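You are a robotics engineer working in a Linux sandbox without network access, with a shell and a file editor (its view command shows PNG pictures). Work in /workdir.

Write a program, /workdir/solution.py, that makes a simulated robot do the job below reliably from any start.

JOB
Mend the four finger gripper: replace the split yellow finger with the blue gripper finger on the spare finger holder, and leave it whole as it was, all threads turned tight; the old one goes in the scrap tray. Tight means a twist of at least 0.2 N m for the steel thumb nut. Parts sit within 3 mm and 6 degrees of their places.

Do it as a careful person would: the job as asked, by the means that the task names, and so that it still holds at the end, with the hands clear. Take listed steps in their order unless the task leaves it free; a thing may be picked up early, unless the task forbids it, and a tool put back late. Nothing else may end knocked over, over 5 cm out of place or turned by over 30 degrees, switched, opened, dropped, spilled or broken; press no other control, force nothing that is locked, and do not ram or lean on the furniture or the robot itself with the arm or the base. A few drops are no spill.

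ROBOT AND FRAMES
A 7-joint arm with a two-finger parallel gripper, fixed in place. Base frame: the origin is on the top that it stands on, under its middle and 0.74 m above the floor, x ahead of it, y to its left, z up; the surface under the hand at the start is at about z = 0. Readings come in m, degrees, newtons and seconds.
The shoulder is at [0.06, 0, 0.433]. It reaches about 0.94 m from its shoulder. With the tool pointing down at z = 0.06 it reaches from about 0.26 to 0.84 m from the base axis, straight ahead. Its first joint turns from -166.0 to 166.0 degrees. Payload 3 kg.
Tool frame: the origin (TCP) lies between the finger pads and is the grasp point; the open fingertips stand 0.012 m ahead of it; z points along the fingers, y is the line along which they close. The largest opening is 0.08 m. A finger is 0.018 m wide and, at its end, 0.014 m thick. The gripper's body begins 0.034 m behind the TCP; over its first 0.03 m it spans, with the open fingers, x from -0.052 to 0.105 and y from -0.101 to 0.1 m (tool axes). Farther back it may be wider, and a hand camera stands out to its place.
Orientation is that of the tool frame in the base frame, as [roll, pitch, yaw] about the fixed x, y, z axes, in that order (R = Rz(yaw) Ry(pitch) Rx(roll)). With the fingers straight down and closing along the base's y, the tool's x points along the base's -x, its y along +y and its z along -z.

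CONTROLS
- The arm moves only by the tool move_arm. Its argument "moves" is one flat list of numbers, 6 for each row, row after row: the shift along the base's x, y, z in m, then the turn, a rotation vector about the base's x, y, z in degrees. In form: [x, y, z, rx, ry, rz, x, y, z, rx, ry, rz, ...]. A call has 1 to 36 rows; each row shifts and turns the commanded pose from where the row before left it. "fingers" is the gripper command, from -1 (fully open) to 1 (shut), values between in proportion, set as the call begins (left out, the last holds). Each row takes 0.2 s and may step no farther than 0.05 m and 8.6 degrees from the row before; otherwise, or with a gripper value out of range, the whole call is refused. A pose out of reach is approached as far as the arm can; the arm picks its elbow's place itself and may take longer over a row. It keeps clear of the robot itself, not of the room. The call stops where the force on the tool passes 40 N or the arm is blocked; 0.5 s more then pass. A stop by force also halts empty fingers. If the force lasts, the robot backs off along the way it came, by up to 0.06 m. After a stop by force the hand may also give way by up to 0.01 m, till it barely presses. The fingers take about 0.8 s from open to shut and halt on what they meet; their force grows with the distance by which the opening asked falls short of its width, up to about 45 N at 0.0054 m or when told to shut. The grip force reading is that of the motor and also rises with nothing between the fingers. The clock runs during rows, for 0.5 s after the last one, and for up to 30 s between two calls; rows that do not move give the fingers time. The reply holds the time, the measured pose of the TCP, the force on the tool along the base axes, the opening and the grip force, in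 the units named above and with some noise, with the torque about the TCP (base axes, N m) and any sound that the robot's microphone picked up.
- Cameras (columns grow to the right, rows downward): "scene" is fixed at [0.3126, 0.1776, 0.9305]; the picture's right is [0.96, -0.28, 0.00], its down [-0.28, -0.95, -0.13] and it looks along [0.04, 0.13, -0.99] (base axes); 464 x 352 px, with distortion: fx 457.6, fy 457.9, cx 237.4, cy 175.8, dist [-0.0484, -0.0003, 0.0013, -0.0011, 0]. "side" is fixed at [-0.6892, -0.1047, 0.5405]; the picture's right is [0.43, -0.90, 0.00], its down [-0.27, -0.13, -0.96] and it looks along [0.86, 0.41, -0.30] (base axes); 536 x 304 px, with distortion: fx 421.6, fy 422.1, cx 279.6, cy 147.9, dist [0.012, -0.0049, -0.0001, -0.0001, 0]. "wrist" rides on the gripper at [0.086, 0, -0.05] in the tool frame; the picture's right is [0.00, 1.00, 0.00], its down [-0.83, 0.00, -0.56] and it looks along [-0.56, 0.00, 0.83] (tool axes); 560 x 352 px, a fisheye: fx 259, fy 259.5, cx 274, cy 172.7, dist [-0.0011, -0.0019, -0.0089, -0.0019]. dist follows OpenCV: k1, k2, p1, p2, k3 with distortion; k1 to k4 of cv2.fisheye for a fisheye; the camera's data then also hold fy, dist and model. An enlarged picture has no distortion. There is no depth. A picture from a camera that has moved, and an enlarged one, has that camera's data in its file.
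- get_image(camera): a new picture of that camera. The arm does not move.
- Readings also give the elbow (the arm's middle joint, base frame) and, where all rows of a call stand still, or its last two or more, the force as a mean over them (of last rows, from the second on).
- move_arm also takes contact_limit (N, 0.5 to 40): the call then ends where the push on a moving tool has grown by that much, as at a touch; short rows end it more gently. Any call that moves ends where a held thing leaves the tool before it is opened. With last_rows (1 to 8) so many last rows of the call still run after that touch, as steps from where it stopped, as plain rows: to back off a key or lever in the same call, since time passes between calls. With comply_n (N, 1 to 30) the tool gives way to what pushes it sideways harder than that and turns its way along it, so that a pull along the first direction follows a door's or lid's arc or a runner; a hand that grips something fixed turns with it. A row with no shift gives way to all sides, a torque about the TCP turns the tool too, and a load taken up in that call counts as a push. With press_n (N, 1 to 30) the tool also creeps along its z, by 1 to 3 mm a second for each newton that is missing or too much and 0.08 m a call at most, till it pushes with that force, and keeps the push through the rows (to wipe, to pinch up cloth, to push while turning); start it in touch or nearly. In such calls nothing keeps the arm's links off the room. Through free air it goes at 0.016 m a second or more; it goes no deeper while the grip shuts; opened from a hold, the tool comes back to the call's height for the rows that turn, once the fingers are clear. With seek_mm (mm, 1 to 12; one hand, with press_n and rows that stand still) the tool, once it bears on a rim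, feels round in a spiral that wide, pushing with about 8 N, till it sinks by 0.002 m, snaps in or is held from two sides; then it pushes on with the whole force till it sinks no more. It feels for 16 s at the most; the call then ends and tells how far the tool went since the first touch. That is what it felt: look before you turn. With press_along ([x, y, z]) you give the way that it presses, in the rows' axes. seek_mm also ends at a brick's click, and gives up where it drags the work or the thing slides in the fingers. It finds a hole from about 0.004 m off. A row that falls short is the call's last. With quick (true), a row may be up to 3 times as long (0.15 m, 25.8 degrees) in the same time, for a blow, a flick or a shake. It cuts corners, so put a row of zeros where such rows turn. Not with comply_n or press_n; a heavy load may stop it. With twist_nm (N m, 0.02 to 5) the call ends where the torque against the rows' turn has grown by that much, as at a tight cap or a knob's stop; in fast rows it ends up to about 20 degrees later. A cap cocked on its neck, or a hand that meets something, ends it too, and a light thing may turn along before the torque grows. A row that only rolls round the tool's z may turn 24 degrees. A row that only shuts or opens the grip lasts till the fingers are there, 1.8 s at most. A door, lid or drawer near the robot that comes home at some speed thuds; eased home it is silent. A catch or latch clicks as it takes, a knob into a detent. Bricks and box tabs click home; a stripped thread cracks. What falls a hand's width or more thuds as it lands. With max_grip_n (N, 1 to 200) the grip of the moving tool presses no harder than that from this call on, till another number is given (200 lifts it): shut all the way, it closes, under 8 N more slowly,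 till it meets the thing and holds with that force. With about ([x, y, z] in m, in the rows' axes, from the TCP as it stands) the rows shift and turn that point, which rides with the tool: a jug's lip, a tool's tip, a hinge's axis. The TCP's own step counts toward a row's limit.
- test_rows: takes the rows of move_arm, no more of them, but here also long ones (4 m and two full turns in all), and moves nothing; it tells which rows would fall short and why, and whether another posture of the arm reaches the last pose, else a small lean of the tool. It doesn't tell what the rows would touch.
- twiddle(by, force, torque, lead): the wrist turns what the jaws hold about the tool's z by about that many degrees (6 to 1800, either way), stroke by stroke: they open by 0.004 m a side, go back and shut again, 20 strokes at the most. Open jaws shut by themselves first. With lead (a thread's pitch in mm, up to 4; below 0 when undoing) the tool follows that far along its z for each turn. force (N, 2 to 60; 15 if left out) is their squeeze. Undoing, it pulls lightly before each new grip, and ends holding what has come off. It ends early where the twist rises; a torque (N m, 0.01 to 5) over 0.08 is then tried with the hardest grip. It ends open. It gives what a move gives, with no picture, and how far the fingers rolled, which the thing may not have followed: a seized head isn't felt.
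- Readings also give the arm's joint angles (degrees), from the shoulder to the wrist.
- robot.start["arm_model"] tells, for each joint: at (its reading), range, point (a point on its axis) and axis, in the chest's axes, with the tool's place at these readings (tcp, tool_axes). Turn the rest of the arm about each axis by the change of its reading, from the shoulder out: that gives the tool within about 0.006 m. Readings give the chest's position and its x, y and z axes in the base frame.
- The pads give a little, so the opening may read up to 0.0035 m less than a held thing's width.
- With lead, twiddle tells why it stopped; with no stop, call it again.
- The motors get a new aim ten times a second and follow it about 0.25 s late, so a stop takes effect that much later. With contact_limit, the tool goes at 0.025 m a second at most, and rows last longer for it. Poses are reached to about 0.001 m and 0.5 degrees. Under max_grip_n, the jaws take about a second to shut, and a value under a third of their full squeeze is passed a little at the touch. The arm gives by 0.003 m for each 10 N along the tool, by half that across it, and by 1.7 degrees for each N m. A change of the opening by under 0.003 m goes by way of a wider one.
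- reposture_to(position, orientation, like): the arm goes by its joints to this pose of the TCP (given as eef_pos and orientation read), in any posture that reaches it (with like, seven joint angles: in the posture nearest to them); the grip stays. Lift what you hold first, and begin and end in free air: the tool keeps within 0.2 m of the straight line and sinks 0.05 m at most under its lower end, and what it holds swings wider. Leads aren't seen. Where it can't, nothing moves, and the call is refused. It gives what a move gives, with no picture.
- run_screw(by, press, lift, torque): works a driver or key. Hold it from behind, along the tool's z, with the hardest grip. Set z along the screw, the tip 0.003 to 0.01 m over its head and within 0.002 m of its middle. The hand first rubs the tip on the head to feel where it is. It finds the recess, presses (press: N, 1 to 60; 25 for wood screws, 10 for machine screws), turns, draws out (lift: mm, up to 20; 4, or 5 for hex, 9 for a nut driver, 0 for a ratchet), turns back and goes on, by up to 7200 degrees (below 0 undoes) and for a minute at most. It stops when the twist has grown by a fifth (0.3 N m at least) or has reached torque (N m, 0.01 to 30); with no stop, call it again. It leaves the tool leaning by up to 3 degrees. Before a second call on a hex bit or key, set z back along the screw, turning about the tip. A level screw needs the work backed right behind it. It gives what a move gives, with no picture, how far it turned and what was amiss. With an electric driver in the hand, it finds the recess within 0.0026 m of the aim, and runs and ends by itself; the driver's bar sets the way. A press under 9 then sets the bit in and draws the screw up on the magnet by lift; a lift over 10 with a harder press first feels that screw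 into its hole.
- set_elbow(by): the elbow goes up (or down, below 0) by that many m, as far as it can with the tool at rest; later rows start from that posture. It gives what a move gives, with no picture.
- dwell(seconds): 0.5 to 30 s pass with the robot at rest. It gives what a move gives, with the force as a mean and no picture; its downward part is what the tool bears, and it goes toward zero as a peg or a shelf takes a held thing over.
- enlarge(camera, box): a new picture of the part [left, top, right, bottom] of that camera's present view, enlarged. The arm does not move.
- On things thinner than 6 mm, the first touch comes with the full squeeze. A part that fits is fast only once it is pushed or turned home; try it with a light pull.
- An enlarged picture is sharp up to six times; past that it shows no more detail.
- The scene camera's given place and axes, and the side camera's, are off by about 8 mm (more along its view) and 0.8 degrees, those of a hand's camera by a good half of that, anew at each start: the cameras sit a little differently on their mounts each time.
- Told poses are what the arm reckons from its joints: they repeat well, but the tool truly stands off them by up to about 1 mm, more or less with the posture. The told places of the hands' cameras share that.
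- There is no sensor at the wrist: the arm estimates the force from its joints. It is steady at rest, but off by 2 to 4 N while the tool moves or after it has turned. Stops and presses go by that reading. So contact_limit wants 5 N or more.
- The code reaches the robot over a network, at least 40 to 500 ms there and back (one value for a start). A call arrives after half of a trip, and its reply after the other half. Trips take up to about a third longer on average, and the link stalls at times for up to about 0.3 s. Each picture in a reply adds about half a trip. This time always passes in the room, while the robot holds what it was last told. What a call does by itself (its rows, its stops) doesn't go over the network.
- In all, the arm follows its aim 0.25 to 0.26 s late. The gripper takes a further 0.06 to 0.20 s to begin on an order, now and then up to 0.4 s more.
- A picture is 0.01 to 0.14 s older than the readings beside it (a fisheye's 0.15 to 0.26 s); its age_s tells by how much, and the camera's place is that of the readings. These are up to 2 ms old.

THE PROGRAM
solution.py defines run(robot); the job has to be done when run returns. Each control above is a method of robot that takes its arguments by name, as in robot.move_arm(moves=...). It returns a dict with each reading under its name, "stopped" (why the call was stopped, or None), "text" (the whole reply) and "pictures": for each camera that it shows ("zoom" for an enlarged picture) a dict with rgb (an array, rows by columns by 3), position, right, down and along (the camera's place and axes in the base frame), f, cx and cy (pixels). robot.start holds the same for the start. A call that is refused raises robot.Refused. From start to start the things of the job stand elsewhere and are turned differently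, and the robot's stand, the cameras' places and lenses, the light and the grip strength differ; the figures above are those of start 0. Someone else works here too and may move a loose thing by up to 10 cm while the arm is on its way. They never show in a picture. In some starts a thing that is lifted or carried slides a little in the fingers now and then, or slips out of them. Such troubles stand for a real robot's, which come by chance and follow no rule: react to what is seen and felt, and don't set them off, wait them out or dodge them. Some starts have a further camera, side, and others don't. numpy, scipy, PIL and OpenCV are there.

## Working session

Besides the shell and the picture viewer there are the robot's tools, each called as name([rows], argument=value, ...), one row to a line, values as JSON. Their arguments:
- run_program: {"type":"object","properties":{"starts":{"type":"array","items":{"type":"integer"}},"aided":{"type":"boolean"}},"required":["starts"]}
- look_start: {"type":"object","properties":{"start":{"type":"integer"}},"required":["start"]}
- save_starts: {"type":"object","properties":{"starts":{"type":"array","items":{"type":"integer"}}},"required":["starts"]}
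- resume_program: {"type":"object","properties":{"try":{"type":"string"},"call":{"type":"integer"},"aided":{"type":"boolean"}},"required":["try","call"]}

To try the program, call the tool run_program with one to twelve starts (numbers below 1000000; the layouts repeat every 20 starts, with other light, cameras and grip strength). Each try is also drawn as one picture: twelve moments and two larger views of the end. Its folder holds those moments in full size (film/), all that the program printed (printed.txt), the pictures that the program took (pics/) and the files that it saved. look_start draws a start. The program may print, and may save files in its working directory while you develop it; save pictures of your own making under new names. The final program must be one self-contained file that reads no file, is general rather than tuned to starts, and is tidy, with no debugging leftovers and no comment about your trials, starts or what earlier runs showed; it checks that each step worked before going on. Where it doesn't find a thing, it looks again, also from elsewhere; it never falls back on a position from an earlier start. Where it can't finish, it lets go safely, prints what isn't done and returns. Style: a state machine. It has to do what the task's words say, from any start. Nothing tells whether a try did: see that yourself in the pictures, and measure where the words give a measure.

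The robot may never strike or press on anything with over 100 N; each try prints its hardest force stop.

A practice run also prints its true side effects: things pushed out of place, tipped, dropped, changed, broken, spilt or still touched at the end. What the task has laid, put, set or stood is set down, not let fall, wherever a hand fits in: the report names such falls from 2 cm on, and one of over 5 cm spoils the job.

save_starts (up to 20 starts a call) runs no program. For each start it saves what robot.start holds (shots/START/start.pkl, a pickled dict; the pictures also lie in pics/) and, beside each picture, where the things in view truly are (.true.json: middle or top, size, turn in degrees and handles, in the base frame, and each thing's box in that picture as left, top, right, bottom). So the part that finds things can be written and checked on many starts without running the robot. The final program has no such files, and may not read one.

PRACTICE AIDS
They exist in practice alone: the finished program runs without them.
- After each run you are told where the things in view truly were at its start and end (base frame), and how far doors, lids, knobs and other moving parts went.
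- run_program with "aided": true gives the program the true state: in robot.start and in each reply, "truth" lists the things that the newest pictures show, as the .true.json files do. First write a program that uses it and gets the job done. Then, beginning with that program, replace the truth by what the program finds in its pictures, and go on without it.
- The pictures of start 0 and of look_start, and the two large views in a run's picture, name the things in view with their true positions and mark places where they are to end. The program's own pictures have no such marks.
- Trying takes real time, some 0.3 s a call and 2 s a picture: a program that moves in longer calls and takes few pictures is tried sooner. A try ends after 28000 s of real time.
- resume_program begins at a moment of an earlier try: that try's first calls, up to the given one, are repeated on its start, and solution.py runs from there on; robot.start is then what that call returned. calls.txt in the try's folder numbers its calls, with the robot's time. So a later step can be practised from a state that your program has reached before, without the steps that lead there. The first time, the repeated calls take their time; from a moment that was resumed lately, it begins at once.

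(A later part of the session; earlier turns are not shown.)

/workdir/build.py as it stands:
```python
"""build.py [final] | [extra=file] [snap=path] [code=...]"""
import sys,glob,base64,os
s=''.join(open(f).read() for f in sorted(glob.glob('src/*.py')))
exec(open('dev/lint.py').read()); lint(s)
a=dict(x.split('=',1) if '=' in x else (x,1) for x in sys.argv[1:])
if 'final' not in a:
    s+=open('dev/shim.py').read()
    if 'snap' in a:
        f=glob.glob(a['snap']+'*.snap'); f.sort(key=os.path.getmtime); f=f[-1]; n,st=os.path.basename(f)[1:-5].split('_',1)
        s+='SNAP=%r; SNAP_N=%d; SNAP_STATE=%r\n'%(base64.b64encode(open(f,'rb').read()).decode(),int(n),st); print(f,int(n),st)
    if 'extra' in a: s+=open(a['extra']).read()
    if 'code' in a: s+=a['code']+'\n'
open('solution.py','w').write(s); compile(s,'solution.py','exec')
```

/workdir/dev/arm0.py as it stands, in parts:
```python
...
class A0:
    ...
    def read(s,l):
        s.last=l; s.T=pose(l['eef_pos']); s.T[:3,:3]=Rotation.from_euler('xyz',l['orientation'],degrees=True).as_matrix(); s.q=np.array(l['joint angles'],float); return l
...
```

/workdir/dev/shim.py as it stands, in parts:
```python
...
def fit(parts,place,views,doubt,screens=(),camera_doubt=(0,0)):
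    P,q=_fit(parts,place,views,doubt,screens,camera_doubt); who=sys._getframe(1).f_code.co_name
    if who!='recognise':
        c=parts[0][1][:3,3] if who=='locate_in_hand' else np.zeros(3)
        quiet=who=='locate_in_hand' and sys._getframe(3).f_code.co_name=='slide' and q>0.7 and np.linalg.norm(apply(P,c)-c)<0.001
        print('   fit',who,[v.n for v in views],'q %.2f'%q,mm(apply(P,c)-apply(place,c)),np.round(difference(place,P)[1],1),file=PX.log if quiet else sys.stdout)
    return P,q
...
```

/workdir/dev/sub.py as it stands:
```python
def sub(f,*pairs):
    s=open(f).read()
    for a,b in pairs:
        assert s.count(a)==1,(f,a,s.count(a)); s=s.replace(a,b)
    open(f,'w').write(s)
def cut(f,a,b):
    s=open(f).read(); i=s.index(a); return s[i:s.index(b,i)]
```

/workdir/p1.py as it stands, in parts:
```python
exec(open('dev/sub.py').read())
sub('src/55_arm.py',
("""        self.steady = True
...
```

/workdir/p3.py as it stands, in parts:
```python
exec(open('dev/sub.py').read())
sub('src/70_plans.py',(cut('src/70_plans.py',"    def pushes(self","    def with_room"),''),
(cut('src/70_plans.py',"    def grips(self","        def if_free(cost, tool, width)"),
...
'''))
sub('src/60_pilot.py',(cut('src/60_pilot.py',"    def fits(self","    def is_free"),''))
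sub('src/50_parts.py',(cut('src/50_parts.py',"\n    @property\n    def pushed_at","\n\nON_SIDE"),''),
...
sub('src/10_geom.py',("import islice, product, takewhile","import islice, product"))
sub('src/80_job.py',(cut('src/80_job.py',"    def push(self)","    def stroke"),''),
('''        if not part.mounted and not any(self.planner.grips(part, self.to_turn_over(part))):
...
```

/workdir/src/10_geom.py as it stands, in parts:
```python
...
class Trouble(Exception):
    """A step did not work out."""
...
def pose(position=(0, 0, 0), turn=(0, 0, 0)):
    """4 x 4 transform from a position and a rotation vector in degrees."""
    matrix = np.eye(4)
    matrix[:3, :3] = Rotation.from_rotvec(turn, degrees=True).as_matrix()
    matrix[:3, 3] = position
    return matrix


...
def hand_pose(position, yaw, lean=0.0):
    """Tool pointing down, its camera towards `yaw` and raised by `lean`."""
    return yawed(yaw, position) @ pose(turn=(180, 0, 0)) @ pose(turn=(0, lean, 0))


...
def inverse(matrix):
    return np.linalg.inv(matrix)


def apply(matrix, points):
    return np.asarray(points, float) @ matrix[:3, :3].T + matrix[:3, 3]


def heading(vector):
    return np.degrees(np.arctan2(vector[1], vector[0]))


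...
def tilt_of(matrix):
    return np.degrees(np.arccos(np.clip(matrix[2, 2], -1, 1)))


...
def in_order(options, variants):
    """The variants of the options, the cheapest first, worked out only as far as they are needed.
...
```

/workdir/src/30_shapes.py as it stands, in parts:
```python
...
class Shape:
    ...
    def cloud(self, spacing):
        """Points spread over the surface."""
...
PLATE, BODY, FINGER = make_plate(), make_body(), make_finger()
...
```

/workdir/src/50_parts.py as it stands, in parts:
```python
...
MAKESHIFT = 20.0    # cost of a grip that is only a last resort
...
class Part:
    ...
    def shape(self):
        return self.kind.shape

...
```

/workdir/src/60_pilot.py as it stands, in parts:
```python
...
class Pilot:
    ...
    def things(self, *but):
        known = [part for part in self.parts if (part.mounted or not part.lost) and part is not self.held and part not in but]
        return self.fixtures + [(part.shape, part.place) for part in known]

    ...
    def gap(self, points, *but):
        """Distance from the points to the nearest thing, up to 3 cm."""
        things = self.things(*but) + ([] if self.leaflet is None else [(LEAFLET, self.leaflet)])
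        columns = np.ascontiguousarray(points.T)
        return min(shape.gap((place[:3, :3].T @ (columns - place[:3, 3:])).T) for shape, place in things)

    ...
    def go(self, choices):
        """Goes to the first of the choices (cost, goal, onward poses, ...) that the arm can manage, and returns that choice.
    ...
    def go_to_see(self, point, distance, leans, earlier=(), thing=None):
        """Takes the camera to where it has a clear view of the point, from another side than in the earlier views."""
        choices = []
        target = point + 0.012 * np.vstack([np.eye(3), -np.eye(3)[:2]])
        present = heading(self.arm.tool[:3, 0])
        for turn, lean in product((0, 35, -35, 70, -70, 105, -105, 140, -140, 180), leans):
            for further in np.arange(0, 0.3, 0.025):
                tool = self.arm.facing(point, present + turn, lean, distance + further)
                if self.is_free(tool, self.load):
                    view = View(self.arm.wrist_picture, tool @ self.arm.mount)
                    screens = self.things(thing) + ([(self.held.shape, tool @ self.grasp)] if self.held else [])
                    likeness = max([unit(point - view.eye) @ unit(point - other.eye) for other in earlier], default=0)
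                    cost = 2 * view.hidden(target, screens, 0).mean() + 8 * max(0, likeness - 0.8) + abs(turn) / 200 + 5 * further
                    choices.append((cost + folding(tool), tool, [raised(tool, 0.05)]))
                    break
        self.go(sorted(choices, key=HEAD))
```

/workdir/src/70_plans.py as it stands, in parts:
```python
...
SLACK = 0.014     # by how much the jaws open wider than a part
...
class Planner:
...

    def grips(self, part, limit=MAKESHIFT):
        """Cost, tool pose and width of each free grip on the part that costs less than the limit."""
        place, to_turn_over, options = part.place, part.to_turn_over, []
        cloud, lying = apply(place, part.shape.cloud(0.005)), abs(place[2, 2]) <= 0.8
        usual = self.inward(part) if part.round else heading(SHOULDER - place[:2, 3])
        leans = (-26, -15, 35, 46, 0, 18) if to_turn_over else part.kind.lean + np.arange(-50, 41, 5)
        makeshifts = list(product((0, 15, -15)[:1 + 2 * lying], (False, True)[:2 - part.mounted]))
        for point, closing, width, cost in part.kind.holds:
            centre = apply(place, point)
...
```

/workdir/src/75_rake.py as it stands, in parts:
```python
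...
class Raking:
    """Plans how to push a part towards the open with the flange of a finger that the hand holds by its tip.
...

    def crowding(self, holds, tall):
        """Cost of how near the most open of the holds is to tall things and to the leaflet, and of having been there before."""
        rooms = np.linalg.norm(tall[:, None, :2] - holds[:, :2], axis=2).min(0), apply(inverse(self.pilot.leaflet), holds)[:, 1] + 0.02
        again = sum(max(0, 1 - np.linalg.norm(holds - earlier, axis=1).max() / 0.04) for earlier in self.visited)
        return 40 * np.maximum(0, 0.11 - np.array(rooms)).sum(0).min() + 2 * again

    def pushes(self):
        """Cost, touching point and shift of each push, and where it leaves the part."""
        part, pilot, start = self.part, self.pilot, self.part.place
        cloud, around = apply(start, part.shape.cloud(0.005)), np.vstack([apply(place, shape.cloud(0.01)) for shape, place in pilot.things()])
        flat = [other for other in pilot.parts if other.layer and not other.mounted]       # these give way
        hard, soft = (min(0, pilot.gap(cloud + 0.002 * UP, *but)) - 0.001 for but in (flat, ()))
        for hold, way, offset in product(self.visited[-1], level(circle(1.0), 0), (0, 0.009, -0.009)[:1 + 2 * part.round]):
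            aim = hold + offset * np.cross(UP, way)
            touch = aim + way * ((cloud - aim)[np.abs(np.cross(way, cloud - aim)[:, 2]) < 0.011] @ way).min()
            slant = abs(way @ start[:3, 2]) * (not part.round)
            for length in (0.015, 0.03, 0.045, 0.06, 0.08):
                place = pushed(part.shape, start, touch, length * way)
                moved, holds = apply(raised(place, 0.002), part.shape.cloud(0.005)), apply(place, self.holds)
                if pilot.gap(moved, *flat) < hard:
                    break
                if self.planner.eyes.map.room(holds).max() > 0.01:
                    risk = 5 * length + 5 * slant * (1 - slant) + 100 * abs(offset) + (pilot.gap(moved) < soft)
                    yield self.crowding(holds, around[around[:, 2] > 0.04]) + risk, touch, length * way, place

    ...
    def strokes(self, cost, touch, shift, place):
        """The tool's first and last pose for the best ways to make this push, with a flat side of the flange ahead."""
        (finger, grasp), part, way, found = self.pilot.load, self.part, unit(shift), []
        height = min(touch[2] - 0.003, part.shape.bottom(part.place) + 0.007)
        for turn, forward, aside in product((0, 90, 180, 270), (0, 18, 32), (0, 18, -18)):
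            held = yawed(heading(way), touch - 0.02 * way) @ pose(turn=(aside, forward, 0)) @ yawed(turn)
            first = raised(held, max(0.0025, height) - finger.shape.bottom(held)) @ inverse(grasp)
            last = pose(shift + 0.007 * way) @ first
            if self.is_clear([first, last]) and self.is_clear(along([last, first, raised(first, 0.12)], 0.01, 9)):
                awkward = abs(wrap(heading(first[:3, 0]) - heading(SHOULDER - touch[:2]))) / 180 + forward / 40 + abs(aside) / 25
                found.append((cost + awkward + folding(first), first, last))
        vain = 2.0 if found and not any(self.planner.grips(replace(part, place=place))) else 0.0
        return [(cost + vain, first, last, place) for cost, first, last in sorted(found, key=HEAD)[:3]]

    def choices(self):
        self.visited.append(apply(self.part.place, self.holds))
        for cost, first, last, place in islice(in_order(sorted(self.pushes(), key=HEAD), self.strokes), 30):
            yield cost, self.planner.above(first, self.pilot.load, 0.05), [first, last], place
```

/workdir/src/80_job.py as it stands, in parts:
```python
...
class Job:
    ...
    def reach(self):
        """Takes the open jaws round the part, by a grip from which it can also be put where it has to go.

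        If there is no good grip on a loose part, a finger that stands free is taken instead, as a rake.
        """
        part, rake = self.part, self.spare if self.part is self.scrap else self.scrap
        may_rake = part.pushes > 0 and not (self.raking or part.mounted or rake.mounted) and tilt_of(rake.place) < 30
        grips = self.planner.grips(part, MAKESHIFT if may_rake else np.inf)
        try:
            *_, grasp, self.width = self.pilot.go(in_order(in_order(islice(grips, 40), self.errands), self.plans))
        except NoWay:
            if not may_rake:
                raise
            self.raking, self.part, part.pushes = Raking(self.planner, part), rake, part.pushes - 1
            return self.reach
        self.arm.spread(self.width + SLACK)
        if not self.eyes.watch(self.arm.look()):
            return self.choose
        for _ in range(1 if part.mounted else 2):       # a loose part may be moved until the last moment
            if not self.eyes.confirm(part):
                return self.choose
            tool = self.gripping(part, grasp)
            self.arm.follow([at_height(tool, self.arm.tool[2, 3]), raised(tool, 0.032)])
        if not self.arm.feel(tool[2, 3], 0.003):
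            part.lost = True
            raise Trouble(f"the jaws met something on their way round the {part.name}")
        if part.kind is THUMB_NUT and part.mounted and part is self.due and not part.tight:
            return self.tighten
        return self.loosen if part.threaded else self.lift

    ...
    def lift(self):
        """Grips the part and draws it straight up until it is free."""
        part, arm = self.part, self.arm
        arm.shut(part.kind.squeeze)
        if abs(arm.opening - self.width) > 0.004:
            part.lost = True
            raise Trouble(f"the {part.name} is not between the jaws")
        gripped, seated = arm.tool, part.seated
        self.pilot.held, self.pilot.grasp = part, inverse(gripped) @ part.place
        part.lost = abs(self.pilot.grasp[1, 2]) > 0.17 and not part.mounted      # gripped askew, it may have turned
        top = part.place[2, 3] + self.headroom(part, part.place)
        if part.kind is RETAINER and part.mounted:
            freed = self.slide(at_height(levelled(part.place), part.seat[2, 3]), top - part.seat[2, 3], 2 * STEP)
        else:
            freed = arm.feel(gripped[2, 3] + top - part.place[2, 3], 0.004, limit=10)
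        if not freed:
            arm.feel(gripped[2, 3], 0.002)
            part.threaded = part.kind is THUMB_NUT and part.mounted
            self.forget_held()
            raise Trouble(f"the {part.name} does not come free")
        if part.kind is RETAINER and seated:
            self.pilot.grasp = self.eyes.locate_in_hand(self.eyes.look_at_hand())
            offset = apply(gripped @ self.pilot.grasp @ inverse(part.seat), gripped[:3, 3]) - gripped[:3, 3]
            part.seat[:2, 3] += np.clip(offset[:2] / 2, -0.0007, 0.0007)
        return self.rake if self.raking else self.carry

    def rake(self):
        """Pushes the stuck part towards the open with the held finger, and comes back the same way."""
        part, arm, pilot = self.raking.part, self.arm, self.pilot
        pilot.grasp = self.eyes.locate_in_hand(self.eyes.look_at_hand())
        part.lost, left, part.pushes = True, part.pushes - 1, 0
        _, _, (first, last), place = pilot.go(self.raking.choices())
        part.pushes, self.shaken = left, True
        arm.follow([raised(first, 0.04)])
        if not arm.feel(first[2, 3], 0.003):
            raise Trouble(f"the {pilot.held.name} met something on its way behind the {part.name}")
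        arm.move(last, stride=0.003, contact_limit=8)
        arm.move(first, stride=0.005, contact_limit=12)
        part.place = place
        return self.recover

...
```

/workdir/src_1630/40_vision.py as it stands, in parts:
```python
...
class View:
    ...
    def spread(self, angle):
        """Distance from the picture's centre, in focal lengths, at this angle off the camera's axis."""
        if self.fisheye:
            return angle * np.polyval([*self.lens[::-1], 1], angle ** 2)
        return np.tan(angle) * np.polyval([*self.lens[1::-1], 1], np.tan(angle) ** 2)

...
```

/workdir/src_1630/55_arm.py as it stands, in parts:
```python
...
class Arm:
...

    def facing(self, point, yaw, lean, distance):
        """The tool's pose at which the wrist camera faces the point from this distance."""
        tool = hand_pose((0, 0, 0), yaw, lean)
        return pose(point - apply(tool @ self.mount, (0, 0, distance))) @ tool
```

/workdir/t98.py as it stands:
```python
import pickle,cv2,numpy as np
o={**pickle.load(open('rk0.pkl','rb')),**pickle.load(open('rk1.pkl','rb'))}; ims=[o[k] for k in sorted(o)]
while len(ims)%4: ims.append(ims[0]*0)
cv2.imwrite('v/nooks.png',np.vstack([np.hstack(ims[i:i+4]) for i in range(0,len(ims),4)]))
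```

```bash
cd /workdir && python3 - <<'E'
exec(open('dev/sub.py').read())
sub('src/70_plans.py',("def grips(self, part, limit=MAKESHIFT):","def grips(self, part, limit=np.inf):"))
f='src/75_rake.py'
sub(f,("replace(part, place=place))) else","replace(part, place=place), MAKESHIFT)) else"),
 (cut(f,'    def crowding(','    def pushes('),'''    def crowding(self, holds, around):
        """Cost of how near the most open of the holds is to the points around and to the leaflet, and of having been there before."""
        distances = np.linalg.norm(around[:, None, :2] - holds[:, :2], axis=2)
        wanted = (0.11 - distances[around[:, 2] > 0.04].min(0), 0.045 - distances.min(0), 0.09 - apply(inverse(self.pilot.leaflet), holds)[:, 1])
        again = sum(max(0, 1 - np.linalg.norm(holds - earlier, axis=1).max() / 0.04) for earlier in self.visited)
        return 40 * np.maximum(0, wanted).sum(0).min() + 2 * again

'''),("self.crowding(holds, around[around[:, 2] > 0.04])","self.crowding(holds, around)"),
 ("        cloud, around = apply(start, part.shape.cloud(0.005)), np.vstack([apply(place, shape.cloud(0.01)) for shape, place in pilot.things()])\n",
  "        cloud = apply(start, part.shape.cloud(0.005))\n        around = np.vstack([apply(place, shape.cloud(0.01)) for shape, place in pilot.things()])\n"))
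f='src/80_job.py'
sub(f,(cut(f,'''        If there is no good grip''','''        self.arm.spread(self.width + SLACK)
        if not self.eyes.watch'''),'''        If there is no such grip on a loose part, a finger that stands free is taken instead, as a rake.
        """
        part, rake = self.part, self.spare if self.part is self.scrap else self.scrap
        try:
            *_, grasp, self.width = self.pilot.go(in_order(in_order(islice(self.planner.grips(part), 40), self.errands), self.plans))
        except NoWay:
            if self.raking or part.mounted or part.pushes <= 0 or rake.mounted or tilt_of(rake.place) > 30:
                raise
            self.raking, self.part, part.pushes = Raking(self.planner, part), rake, part.pushes - 1
            return self.reach
'''),
('''        if abs(arm.opening - self.width) > 0.004:
            part.lost = True
            raise Trouble(f"the {part.name} is not between the jaws")
        gripped,''','''        if not -0.004 < arm.opening - self.width < 0.0025:
            part.lost = True
            raise Trouble(f"the jaws do not hold just the {part.name}")
        gripped,'''),
('''        part.pushes, self.shaken = left, True
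''','''        part.pushes, self.shaken = left, True
        swept = np.vstack([apply(each, part.shape.cloud(0.005)) for each in (part.place, place)])
        for other in pilot.parts:
            if not (other.lost or other.mounted or other is pilot.held):
                other.lost = other.shape.gap(apply(inverse(other.place), swept)) < 0.02      # it may be pushed along
'''))
sub('src/55_arm.py',('''    def facing(self, point, yaw, lean, distance):
        """The tool's pose at which the wrist camera faces the point from this distance."""
        tool = hand_pose((0, 0, 0), yaw, lean)
        return pose(point - apply(tool @ self.mount, (0, 0, distance))) @ tool''','''    def facing(self, point, yaw, lean, distance, slope=0.0):
        """The tool's pose at which the wrist camera has the point at this distance, and at this slope over its axis."""
        tool = hand_pose((0, 0, 0), yaw, lean)
        return pose(point - apply(tool @ self.mount, (0, -slope * distance, distance))) @ tool'''))
sub('src/60_pilot.py',("        present = heading(self.arm.tool[:3, 0])\n","        present = heading(self.arm.tool[:3, 0])\n        slope = 0.36 if self.held and self.held.shape is FINGER else 0.0        # its flange is in the middle of the picture\n"),
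 ("lean, distance + further)","lean, distance + further, slope)"))
E
python3 build.py; sed -n '/^class View/,/^def /p' src/40_vision.py | head -70; rm -f rk?.pkl; export OMP_NUM_THREADS=1; sed -i 's/g\[0\]<20/g[0]<99/' t97.py; (timeout 300 python3 t97.py 0 > o1.txt 2>&1 & timeout 300 python3 t97.py 1 > o2.txt 2>&1; wait); cat o1.txt o2.txt; python3 t98.py
```

```text
unused names []
unused members []
longest line 148
class View:
    """A picture with its camera's pose, and with `screens`: things that ride in front of the camera."""

    def __init__(self, picture, frame=None, screens=()):
        self.rgb = np.asarray(picture["rgb"])
        self.size = np.array(self.rgb.shape[1::-1])
        if frame is None:
            frame = pose(picture["position"])
            frame[:3, :3] = Rotation.from_matrix(np.array([picture[axis] for axis in ("right", "down", "along")]).T).as_matrix()
        self.frame, self.screens = frame, list(screens)
        self.focal = np.array([picture["f"], picture.get("fy", picture["f"])])
        self.centre = np.array([picture["cx"], picture["cy"]])
        self.fisheye = picture.get("model") == "fisheye"
        self.lens = np.array(picture.get("dist", np.zeros(5)), float)
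        self.blurs = {}

    def relative_to(self, origin):
        view, back = copy.copy(self), inverse(origin)
        view.frame, view.screens = back @ self.frame, [(shape, back @ place) for shape, place in self.screens]
        return view

    @property
    def eye(self):
        return self.frame[:3, 3]

    def spread(self, angle):
        """Distance from the picture's centre, in focal lengths, at this angle off the camera's axis."""
        if self.fisheye:
            return angle * np.polyval([*self.lens[::-1], 1], angle ** 2)
        return np.tan(angle) * np.polyval([*self.lens[1::-1], 1], np.tan(angle) ** 2)

    def project(self, points):
        x, y, z = np.moveaxis((points - self.eye) @ self.frame[:3, :3], -1, 0)
        radius = np.hypot(x, y) + 1e-12
        length = self.spread(np.minimum(np.arctan2(radius, z), 1.4 if self.fisheye else 1.1))
        return np.stack([x, y], -1) * (length / radius)[..., None] * self.focal + self.centre

    def ray(self, pixel):
        offset = (pixel - self.centre) / self.focal
        angles = np.linspace(0, 1.1, 500)
        angle = np.interp(np.linalg.norm(offset), self.spread(angles), angles)
        return self.frame[:3, :3] @ np.r_[np.sin(angle) * unit(offset), np.cos(angle)]

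    def spot(self, pixel, z):
        """The point at height z that the pixel shows."""
        ray = self.ray(pixel)
        return self.eye + ray * (z - self.eye[2]) / min(ray[2], -0.05)

    def scale(self, point):
        """Pixels to a metre at this point."""
        return np.linalg.norm(np.diff(self.project(point + np.outer([0, 0.001], self.frame[:3, 0])), axis=0)) / 0.001

    def paint(self, things, grow=0):
        """Mask of the pixels that the things cover."""
        mask = np.zeros(self.size[::-1], np.uint8)
        for shape, place in things:
            pixels = np.rint(8 * self.project(apply(place, shape.vertices))).astype(np.int32)
            for corners in np.split(pixels, np.cumsum([len(corners) for corners in shape.corners])[:-1]):
                cv2.fillConvexPoly(mask, cv2.convexHull(corners), 1, cv2.LINE_8, 3)
        return grown(mask, grow)

    @cached_property
    def shades(self):
        """For each pixel: the logarithms of red over green and of blue over green."""
        red, green, blue = cv2.split(np.log(cv2.GaussianBlur(self.rgb.astype(np.float32), (0, 0), 0.8) + 6))
        return np.dstack([red - green, blue - green])

    def shows(self, pixels, border=3):
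        inside = ((pixels > border) & (pixels < self.size - 1 - border)).all(-1)
        if self.fisheye:
048_start339 436 split yellow finger OK [] 43.7 1s
049_start412 607 split yellow finger OK [] 46.7 0s
050_start420 193 spare blue finger NONE [] None 15s
050_start434 463 far thumb nut OK ['4.7'] 0.9 2s
049_start407 591 split yellow finger OK [] 50.0 1s
049_start415 1383 near spacer NONE [] None 6s
050_start425 125 spare blue finger OK ['5.7', '3.7'] 4.0 28s
052_start539 425 split yellow finger OK ['4.9'] 6.3 7s
```

```bash
cd /workdir && sed -i 's/self.strokes), 30)/self.strokes), 60)/' src/75_rake.py && sed -i "s/if who!='recognise':/if who not in('recognise','best_of'):/" dev/shim.py && python3 build.py snap=runs/052_start539/s0425_choose "code=HALT=lambda job,name: PX.t>1500 and not job.done(job.scrap) and name=='choose'"
```

```text
unused names []
unused members []
longest line 148
runs/052_start539/s0425_choose.snap 425 choose
```

resume_program(try="052_start539", call=425)

```text
start 539: the program ran to its end; ended at 2161 s after 708 calls; force stops 0; side effects: none; picture: runs/054_start539/film.png
truly, at the start (base frame, m): blue gripper finger middle [0.368, 0.354, 0.115], turned 135.0 degrees; blue gripper finger middle [0.306, 0.153, 0.049], turned -153.0 degrees; blue gripper finger middle [0.403, 0.318, 0.115], turned -45.0 degrees; blue gripper finger middle [0.375, 0.29, 0.115], turned -45.0 degrees; retainer plate middle [0.371, 0.322, 0.076], turned -135.0 degrees; red spacer middle [0.419, 0.37, 0.085], turned -135.0 degrees; red spacer middle [0.323, 0.274, 0.085], turned -135.0 degrees; steel thumb nut middle [0.419, 0.37, 0.097], turned -135.0 degrees; steel thumb nut middle [0.323, 0.274, 0.097], turned -135.0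 degrees; split yellow finger middle [0.339, 0.325, 0.115], turned 135.0 degrees; mend scrap top [0.489, 0.436, 0.004], turned -39.0 degrees; gripper leaflet middle [0.526, 0.158, 0.133], turned -130.0 degrees; stock carton middle [0.371, -0.103, 0.03], turned -134.0 degrees; stock carton middle [0.327, -0.146, 0.035], turned -136.0 degrees; stock carton middle [0.284, -0.19, 0.025], turned -138.0 degrees; stock carton middle [0.24, -0.234, 0.03], turned -133.0 degrees
truly, at the end (base frame, m): blue gripper finger middle [0.368, 0.354, 0.115], turned 135.0 degrees; blue gripper finger middle [0.34, 0.325, 0.115], turned 135.0 degrees; blue gripper finger middle [0.403, 0.318, 0.115], turned -45.0 degrees; blue gripper finger middle [0.375, 0.29, 0.115], turned -45.0 degrees; retainer plate middle [0.372, 0.321, 0.076], turned -135.0 degrees; red spacer middle [0.42, 0.369, 0.085], turned -77.0 degrees; red spacer middle [0.323, 0.273, 0.085], turned -136.0 degrees; steel thumb nut middle [0.419, 0.37, 0.097], turned -167.0 degrees; steel thumb nut middle [0.323, 0.274, 0.097], turned -175.0 degrees; split yellow finger middle [0.489, 0.437, 0.015], turned 148.0 degrees; mend scrap top [0.489, 0.437, 0.004], turned -38.0 degrees; scrap tray middle [0.489, 0.437, 0.015], turned -38.0 degrees; gripper leaflet middle [0.526, 0.158, 0.133], turned -130.0 degrees
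carry: the part slipped out of the jaws
Done: the spare finger is in, both nuts are tight and the split finger is in the scrap tray.
```

```bash
cd /workdir; cut -c1-200 runs/054_start539/log.txt | head -120
```

```text
[425 t0 cpu0] reach split yellow finger 
[425 t0 cpu1] reach spare blue finger 
   swing [  1. -13.  46. 141.  16.  57.  55.] True
   swing [  27.  -15.   -0.  150. -155.  -26. -122.] True
   swing [  16.   16.    2.  145. -155.  -23. -123.] True
   fit confirm [448] q 0.81 [ 0.2 -0.2  0. ] [0.  0.  0.6]
   fit confirm [451] q 0.78 [ 0.2 -0.   0. ] [ 0. -0.  0.]
[453 t912 cpu8] lift spare blue finger 
[456 t916 cpu8] rake spare blue finger 
   fit locate_in_hand [458] q 0.70 [ 1.4  2.5 -1. ] [-1.5  0.4 -0.6]
[464 t962 cpu30] recover spare blue finger 
[465 t969 cpu30] search  
   recognise scrap tray [471, 474] [484.3 426.4  15. ] 1.92 [490.1 435.2  -0.2] yaw 141.6 tilt 1.4
[474 t985 cpu30] search  
   recognise split yellow finger [480, 483] [399.1 404.6  10.6] 1.71 [357.8 431.   13.9] yaw -31.2 tilt 94.0
[483 t1005 cpu32] search  
   recognise retainer plate [489, 492] [264.6 407.3   4. ] 1.77 [285.4 435.1   4.2] yaw 45.6 tilt 0.4
[492 t1025 cpu33] carry spare blue finger 
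[495 t1033 cpu33] set_down spare blue finger -> [440.  590.9   0. ] yaw 78.4 tilt 0.0
   fit locate_in_hand [496] q 0.87 [-0.3  2.   0.3] [-1.4 -0.3 -0.9]
   touch 500 at [439.7 590.8  79.6] for 72.0 set_down
[500 t1041 cpu33] release spare blue finger 
   fit confirm [505] q 0.73 [-0.2  0.3  0. ] [ 0.  -0.   0.2]
[505 t1046 cpu33] inspect  
   fit confirm [508, 511] q 0.94 [ 0.2 -0.4  0.7] [0.1 0.5 0.1]
   fit confirm [508, 511] q 0.89 [ 0.1 -0.5  1.1] [ 0.1 -0.3 -0.5]
   fit confirm [508, 511] q 0.94 [-0.6 -0.2  0.2] [-0.9 -0.1  0.3]
[511 t1060 cpu34] reach split yellow finger 
   fit confirm [516] q 0.78 [-0.   0.4  0. ] [-0.  -0.  -0.4]
   fit confirm [519] q 0.84 [-0.3 -0.5  0. ] [-0.  -0.   0.3]
[521 t1075 cpu36] lift split yellow finger 
[524 t1079 cpu36] carry split yellow finger 
   fit confirm [529] q 0.89 [-0.1  0.1  0. ] [ 0.   0.  -0.2]
[529 t1090 cpu36] set_down split yellow finger -> [531.9 409.8  19. ] yaw 148.7 tilt 94.1
   fit locate_in_hand [530] q 0.89 [-2.1  0.1  1.5] [ 0.1 -5.6 -1. ]
   touch 534 at [528.9 411.8  19.4] for 16.7 set_down
[534 t1099 cpu36] release split yellow finger 
   fit confirm [539] q 0.80 [-0.8  0.8  0. ] [ 0.  -0.  -0.5]
[539 t1105 cpu36] reach spare blue finger 
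   fit confirm [544] q 0.81 [1.3 0.7 0. ] [-0.   0.  -1.5]
   fit confirm [547] q 0.87 [ 0.1 -0.1  0. ] [-0.   0.  -0.7]
[549 t1120 cpu37] lift spare blue finger 
[552 t1124 cpu37] carry spare blue finger 
   sound 553 ['heard: thud']
carry: the part slipped out of the jaws
[553 t1130 cpu37] recover spare blue finger 
[555 t1133 cpu37] search  
   recognise spare blue finger [561, 564] [261.3 317.6  10. ] 1.74 [265.6 363.9  14.6] yaw 78.3 tilt 94.7
[564 t1149 cpu38] inspect  
   fit confirm [567, 570] q 0.95 [ 0.4 -0.1 -0.6] [ 0.3 -0.1 -0.8]
   fit confirm [567, 570] q 0.91 [-0.   0.3  0.1] [-0.2 -0.1 -1. ]
   fit confirm [567, 570] q 0.93 [ 0.3 -0.  -0.5] [0.4 0.1 0.1]
[570 t1162 cpu38] reach spare blue finger 
   swing [ 56. -10. -10. 138.  -2.  63.  -8.] True
   swing [ 128.  -14.  -68.  145.  131.   12. -127.] True
   swing [ 140.   14.  -73.  161.  132.   17. -128.] True
   fit confirm [589] q 0.86 [-0.3 -1.3  0. ] [-0.  0. -0.]
   fit confirm [592] q 0.89 [-0.2 -0.   0. ] [ 0.   0.  -0.4]
[594 t1193 cpu42] lift spare blue finger 
[597 t1198 cpu42] carry spare blue finger 
   swing [ 122.  -29.  -67.  141.  151.  -24. -171.] True
   swing [ 58.  22.  -3. 112. -47.  24.  88.] True
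   swing [ 55.  37.   3. 103. -44.  31.  86.] True
[622 t1242 cpu58] set_down spare blue finger -> [524.6 619.7  13.5] yaw 17.9 tilt 94.7
[625 t1253 cpu58] release spare blue finger 
[628 t1258 cpu58] search  
   recognise spare blue finger [634, 637] [489.9 593.4  11.4] 1.78 [534.3 602.   13.8] yaw 5.9 tilt 95.1
[637 t1276 cpu59] reach spare blue finger 
   fit confirm [642] q 0.81 [ 0.8 -0.6  0. ] [ 0.   0.  -0.4]
   fit confirm [645] q 0.84 [1.5 0.4 0. ] [ 0.   0.  -0.2]
[647 t1298 cpu65] lift spare blue finger 
[650 t1302 cpu65] carry spare blue finger 
[653 t1312 cpu67] set_down spare blue finger -> [468.3 591.1   0. ] yaw 131.5 tilt 0.0
   fit locate_in_hand [654] q 0.82 [ 0.3  0.  -0.8] [ 0.2  0.1 -0.3]
   touch 658 at [474.2 585.6  76.7] for 72.0 set_down
[658 t1320 cpu67] release spare blue finger 
   fit confirm [663] q 0.87 [1.5 0.  0. ] [0.  0.  0.4]
[663 t1326 cpu67] reach spare blue finger 
   fit confirm [668] q 0.80 [-1.4  0.8  0. ] [-0.  -0.  -0.8]
   fit confirm [671] q 0.84 [-0.2 -0.   0. ] [-0.  -0.  -0.2]
[673 t1342 cpu67] lift spare blue finger 
[676 t1346 cpu67] carry spare blue finger 
[678 t1354 cpu67] insert spare blue finger -> [339.3 325.   66. ] yaw 135.4 tilt 0.0
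   fit locate_in_hand [680] q 0.84 [ 1.1 -1.7 -0.8] [1.1 1.1 0.3]
   fit seat_offset [680] q 0.99 [-0.4  0.   0.9] [ 0.  0. -0.]
   touch 687 at [339.9 324.7 145.3] for 140.1 insert
[687 t1365 cpu68] release spare blue finger 
   fit confirm [692] q 0.79 [-0.1  0.6  1.9] [ 0.1 -0.1  0.6]
[692 t1370 cpu68] reach retainer plate 
   fit confirm [697] q 0.84 [ 0.1 -0.3  0. ] [-0.   0.   0.1]
   fit confirm [700] q 0.85 [ 0.1 -0.5  0. ] [0. 0. 0.]
[702 t1385 cpu68] lift retainer plate 
[705 t1389 cpu68] carry retainer plate 
[706 t1394 cpu69] insert retainer plate -> [371.  321.7  76. ] yaw 45.4 tilt 0.0
   fit locate_in_hand [708] q 0.91 [-0.5 -0.3 -0.7] [-0.1  0.4 -0.2]
   touch 773 at [416.3 366.9  87.3] for 85.7 slide
   touch 776 at [416.1 366.6  87.1] for 81.3 insert
[776 t1459 cpu70] release retainer plate 
   fit confirm [781] q 0.88 [ 0.4 -0.7  0.5] [-0.1  0.2  0.2]
[781 t1464 cpu70] reach far spacer 
   fit confirm [786] q 1.00 [ 0.8 -0.1  0. ] [0. 0. 0.]
   fit confirm [789] q 0.98 [ 0.1 -0.3  0. ] [0. 0. 0.]
[791 t1482 cpu74] lift far spacer 
[794 t1486 cpu74] carry far spacer 
[795 t1492 cpu74] insert far spacer -> [418.9 370.1  85. ] yaw 105.6 tilt 0.0
   fit locate_in_hand [797] q 0.72 [ 0.1  0.1 -0.4] [-0.1 -2.8 -0. ]
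   fit seat_offset [797] q 0.92 [0.9 0.6 0.1] [0.  0.  0.2]
   touch 807 at [420.5 370.5  95.2] for 89.2 insert
[807 t1508 cpu74] release far spacer 
   fit confirm [812] q 0.97 [ 0.1 -0.2  1.4] [-0.  0. -0.]
[812 t1513 cpu74] reach near spacer 
   fit confirm [817] q 1.00 [-0.1 -0.1  0. ] [ 0.  0. -0.]
   fit confirm [820] q 0.89 [0.  0.3 0. ] [ 0.  0. -0.]
[822 t1532 cpu76] lift near spacer 
[825 t1536 cpu76] carry near spacer 
[826 t1540 cpu76] insert near spacer -> [323.4 273.3  85. ] yaw 45.6 tilt 0.0
   fit locate_in_hand [828] q 0.81 [ 0.1  0.1 -0.8] [-0.  -2.2 -0. ]
   fit seat_offset [828] q 0.63 [-0.3 -1.1  0. ] [0.  0.  0.4]
   touch 837 at [322.7 272.2 103. ] for 99.6 slide
   touch 841 at [321.8 272.5  94.9] for 89.0 insert
```

```bash
cd /workdir && cp -r src src_1815 && for s in 520 531 534; do echo == $s; grep -v "best_of" runs/052_start$s/log.txt | sed -n '/reach spare blue/,/reach retainer/p' | cut -c1-150 | head -75; done; echo; grep -h -A3 "insert spare" runs/05[24]*/log.txt runs/04[678]*/log.txt | grep -E "locate_in_hand" | cut -c1-100 | head -60
```

```text
== 520
[445 t866 cpu53] reach spare blue finger 
   swing [ 46.  -3.   5. 140.   7.  36.   0.] True
   swing [  66.  -37.  -48.  165. -149.  -15.   97.] True
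   swing [  77.   11.  -50.  157. -150.  -18.   99.] True
   fit confirm [468] q 0.73 [-1.6  0.7  0. ] [ 0.  -0.   1.8]
   fit confirm [471] q 0.77 [-0.2 -0.1  0. ] [ 0.  -0.   0.4]
[473 t929 cpu94] lift spare blue finger 
[476 t934 cpu94] carry spare blue finger 
   swing [ 125.   22.  -96.  132. -149.  -26.  108.] True
   swing [  59.  -30.   -4.  163.   11.   51. -170.] True
   swing [  55.  -12.    4.  167.    4.   26. -169.] True
[502 t967 cpu95] insert spare blue finger -> [233.1 289.8  66. ] yaw 135.3 tilt 0.0
   fit locate_in_hand [504] q 0.86 [0.9 2.8 0.9] [-1.9  0.2 -0. ]
   fit seat_offset [504] q 0.96 [0.3 0.2 1. ] [0.  0.  0.2]
   touch 511 at [234.2 290.  150.3] for 144.3 insert
insert: the spare blue finger does not come to rest on its seat
[511 t978 cpu95] recover spare blue finger 
[512 t982 cpu95] carry spare blue finger 
[513 t984 cpu95] insert spare blue finger -> [233.1 289.8  66. ] yaw 135.3 tilt 0.0
   fit locate_in_hand [515] q 0.87 [-0.   0.1  0.2] [-0.1 -0.3 -0.1]
   fit seat_offset [515] q 0.98 [ 0.3 -0.   1. ] [0.  0.  0.1]
   touch 522 at [233.8 289.2 150.3] for 144.8 slide
   touch 525 at [233.3 288.8 150.2] for 147.3 slide
   touch 528 at [233.9 288.8 149.9] for 147.2 slide
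   touch 531 at [233.4 288.9 150.2] for 146.9 slide
   touch 534 at [234.2 288.4 150.2] for 147.2 slide
   touch 537 at [233.1 289.1 150.3] for 147.2 slide
   touch 540 at [232.3 289.4 150.2] for 147.3 slide
   touch 543 at [232.5 288.9 150.2] for 147.2 slide
   touch 546 at [232.3 289.3 150.5] for 147.2 slide
   touch 549 at [233.4 287.2 150.5] for 147.5 slide
   touch 552 at [234.1 288.3 150.4] for 147.5 slide
   touch 555 at [234.6 288.4 150.2] for 147.4 slide
   touch 558 at [234.6 288.9 150.4] for 147.2 slide
   touch 561 at [233.6 290.  150.2] for 147.4 slide
   touch 564 at [232.4 290.5 150.8] for 147.2 slide
   touch 567 at [231.8 289.9 150.6] for 147.8 slide
   touch 570 at [231.3 289.2 150.6] for 147.6 slide
   touch 573 at [232.  287.6 150.8] for 147.6 slide
   touch 576 at [232.2 286.5 150.8] for 147.8 slide
   touch 579 at [233.4 286.7 150.8] for 147.8 slide
   touch 582 at [234.3 287.  150.8] for 147.8 slide
   touch 584 at [236.2 288.  151.3] for 147.8 slide
   touch 587 at [236.  289.4 150.7] for 148.3 slide
   touch 590 at [235.4 290.4 150.7] for 147.8 slide
   touch 593 at [234.8 291.1 151. ] for 147.7 slide
   touch 596 at [233.4 291.  151.2] for 148.0 slide
insert: the spare blue finger does not go in
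[596 t1094 cpu96] recover spare blue finger 
[597 t1097 cpu96] carry spare blue finger 
[598 t1099 cpu96] insert spare blue finger -> [233.1 289.8  66. ] yaw 135.3 tilt 0.0
   fit locate_in_hand [600] q 0.89 [-0.5  0.9  0.4] [-0.7 -0.5  0.2]
   fit seat_offset [600] q 0.93 [0.6 0.2 1.1] [0.  0.  0.2]
   touch 606 at [233.4 289.2 151.1] for 149.4 slide
   touch 609 at [233.2 288.9 150.9] for 148.1 slide
   touch 612 at [234.3 289.2 150.9] for 147.9 slide
   touch 615 at [233.1 288.7 151. ] for 147.9 slide
   touch 618 at [233.7 289.  150.9] for 148.0 slide
   touch 621 at [234.  288.7 150.7] for 147.9 slide
   touch 624 at [232.8 289.1 151.1] for 147.7 slide
   touch 627 at [232.3 289.3 150.9] for 148.1 slide
   touch 630 at [232.4 288.4 150.7] for 147.9 slide
   touch 633 at [233.4 287.5 151.1] for 147.7 slide
   touch 636 at [234.1 287.8 150.9] for 148.1 slide
   touch 639 at [234.9 288.3 150.9] for 147.9 slide
   touch 642 at [234.6 289.2 150.7] for 147.9 slide
   touch 645 at [234.  289.8 151. ] for 147.7 slide
   touch 648 at [232.6 290.2 151.3] for 148.0 slide
   touch 651 at [231.7 290.1 151.4] for 148.3 slide
   touch 654 at [231.4 288.5 151.4] for 148.5 slide
   touch 657 at [231.8 287.7 151.3] for 148.4 slide
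   touch 660 at [232.7 286.6 151.3] for 148.3 slide
   touch 663 at [233.4 286.8 151.5] for 148.3 slide
   touch 666 at [234.8 287.  151.2] for 148.5 slide
   touch 669 at [235.4 287.7 151.2] for 148.2 slide
== 531
[417 t874 cpu83] reach spare blue finger 
   swing [ 75.  39. -53.  90.  46.  85. -30.] True
   swing [ 60. -35.  10. 161.  -8.  70. -23.] True
   swing [ 59.   1.   5. 164. -15.  24. -23.] True
   fit confirm [434] q 0.71 [-1.1  1.   0. ] [ 0.   0.  -0.2]
   fit confirm [437] q 0.71 [ 0. -0.  0.] [-0.  -0.  -0.2]
[439 t902 cpu86] lift spare blue finger 
[442 t906 cpu86] carry spare blue finger 
[443 t911 cpu86] insert spare blue finger -> [303.8 219.1  65.4] yaw 135.2 tilt 0.0
   fit locate_in_hand [445] q 0.69 [ 1.5 -3.   0.7] [2.2 0.7 0.2]
   fit seat_offset [445] q 0.95 [-0.4  0.5  1.2] [0. 0. 0.]
   touch 453 at [304.6 220.2 148.8] for 142.8 insert
insert: the spare blue finger does not come to rest on its seat
[453 t923 cpu86] recover spare blue finger 
[454 t927 cpu86] carry spare blue finger 
[455 t929 cpu86] insert spare blue finger -> [303.8 219.1  65.4] yaw 135.2 tilt 0.0
   fit locate_in_hand [457] q 0.81 [-0.5 -0.5  0.9] [ 0.7 -0.1  0.8]
   fit seat_offset [457] q 0.95 [-0.4  0.3  1.1] [ 0.  0. -0.]
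   touch 463 at [305.  219.  148.8] for 144.0 slide
   touch 464 at [305.1 219.1 148.8] for 142.8 insert
[464 t940 cpu87] release spare blue finger 
   fit confirm [469] q 0.84 [0.2 0.3 1.8] [-0.   0.2  0.7]
[469 t946 cpu87] reach retainer plate 
== 534
[486 t1006 cpu107] reach spare blue finger 
   swing [ 26.  23.  12. 104.   1.  56.  -4.] True
   swing [101.  -9. -57. 137.  24.  75. -11.] True
   swing [120.  23. -56. 144.  38.  39. -12.] True
   fit confirm [502] q 0.84 [-0.3 -0.2  0. ] [0.  0.  0.2]
   fit confirm [505] q 0.89 [-0.2  0.1  0. ] [ 0.  -0.  -0.3]
[507 t1047 cpu123] lift spare blue finger 
[510 t1052 cpu123] carry spare blue finger 
[512 t1063 cpu124] insert spare blue finger -> [304.1 219.5  65.7] yaw 134.9 tilt 0.0
   fit locate_in_hand [514] q 0.84 [ 0.3  2.1 -0.1] [-1.1  0.1 -0.5]
   fit seat_offset [514] q 0.97 [-0.  -0.2  0.9] [0.  0.  0.1]
insert: the arm fell short of its aim
[515 t1066 cpu124] recover spare blue finger 
[516 t1068 cpu124] carry spare blue finger 
   swing [  91.  -46.  -53.  163.  -49.   54. -146.] True
   swing [  71.  -28.  -50.  153. -156.  -23.  -27.] True
   swing [  74.    8.  -39.  145. -159.  -21.  -28.] True
[533 t1089 cpu125] insert spare blue finger -> [304.1 219.5  65.7] yaw 134.9 tilt 0.0
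   fit locate_in_hand [535] q 0.86 [ 0.5  0.6 -0.2] [-0.5  0.9 -0.2]
   fit seat_offset [535] q 0.96 [-0.1 -0.5  0.9] [0. 0. 0.]
   touch 542 at [305.1 218.9 147.3] for 141.5 insert
[542 t1100 cpu125] release spare blue finger 
   fit confirm [547] q 0.75 [-0.2 -0.9  1.3] [ 0.7 -0.2  0.4]
[547 t1106 cpu125] reach retainer plate 

   fit locate_in_hand [504] q 0.86 [0.9 2.8 0.9] [-1.9  0.2 -0. ]
   fit locate_in_hand [515] q 0.87 [-0.   0.1  0.2] [-0.1 -0.3 -0.1]
   fit locate_in_hand [600] q 0.89 [-0.5  0.9  0.4] [-0.7 -0.5  0.2]
   fit locate_in_hand [685] q 0.81 [ 0.6 -0.3  1.6] [ 0.1  0.2 -0. ]
   fit locate_in_hand [768] q 0.82 [-0.1  1.3  0.7] [-1.  -0.2  0.1]
   fit locate_in_hand [881] q 0.70 [ 0.7 -1.6 -1.3] [0.9 0.4 0.6]
   fit locate_in_hand [481] q 0.44 [-0.9 -1.   0.2] [ 0.2 -0.8  0.4]
   fit locate_in_hand [481] q 0.89 [ 1.1  4.  -2. ] [-2.3 -2.  -0.7]
   fit locate_in_hand [520] q 0.90 [ 0.8  2.8 -1.2] [-2.   0.5 -1.2]
   fit locate_in_hand [482] q 0.83 [ 1.   3.5 -0.4] [-2.1  0.6 -1.3]
   fit locate_in_hand [431] q 0.83 [ 1.3  3.5 -1.1] [-1.7  0.7 -1. ]
   fit locate_in_hand [468] q 0.81 [ 0.7 -2.4 -0.5] [1.5 0.1 0.3]
   fit locate_in_hand [505] q 0.85 [ 0.9  2.4 -0.6] [-1.2  1.3 -1.1]
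   fit locate_in_hand [445] q 0.69 [ 1.5 -3.   0.7] [2.2 0.7 0.2]
   fit locate_in_hand [457] q 0.81 [-0.5 -0.5  0.9] [ 0.7 -0.1  0.8]
   fit locate_in_hand [483] q 0.76 [ 0.4 -4.4 -0.8] [ 2.7 -0.   1.2]
   fit locate_in_hand [475] q 0.87 [ 0.8 -0.6 -1. ] [0.3 0.2 0.6]
   fit locate_in_hand [514] q 0.84 [ 0.3  2.1 -0.1] [-1.1  0.1 -0.5]
   fit locate_in_hand [535] q 0.86 [ 0.5  0.6 -0.2] [-0.5  0.9 -0.2]
   fit locate_in_hand [680] q 0.84 [ 1.1 -1.7 -0.8] [1.1 1.1 0.3]
   fit locate_in_hand [555] q 0.92 [ 0.7  3.  -0.6] [-2.2  0.5 -0.6]
   fit locate_in_hand [445] q 0.80 [-0.2 -1.2 -1.1] [ 0.7 -0.3  0.6]
   fit locate_in_hand [434] q 0.91 [ 0.2  2.2 -0.7] [-1.2  0.2 -0.6]
   fit locate_in_hand [968] q 0.85 [ 1.   3.1 -1.5] [-1.7  0.5 -0.9]
   fit locate_in_hand [511] q 0.64 [ 0.7 -3.7  1.4] [2.6 0.8 1.1]
   fit locate_in_hand [595] q 0.80 [ 2.4 -1.3  1.9] [1.3 1.4 0.4]
   fit locate_in_hand [436] q 0.73 [ 2.1  2.5 -1.4] [-1.7  1.5 -0.3]
   fit locate_in_hand [440] q 0.83 [ 0.8 -2.6 -0.8] [1.7 0.6 0.7]
   fit locate_in_hand [476] q 0.84 [ 0.2 -1.4 -0.9] [1.1 0.5 0.8]
   fit locate_in_hand [457] q 0.81 [ 1.2 -1.3 -1.3] [1.1 1.  1.2]
   fit locate_in_hand [477] q 0.83 [ 0.9  3.2 -1.4] [-1.8  0.5 -0.8]
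   fit locate_in_hand [458] q 0.75 [ 0.4 -1.5 -0.9] [1.2 0.1 0.4]
```

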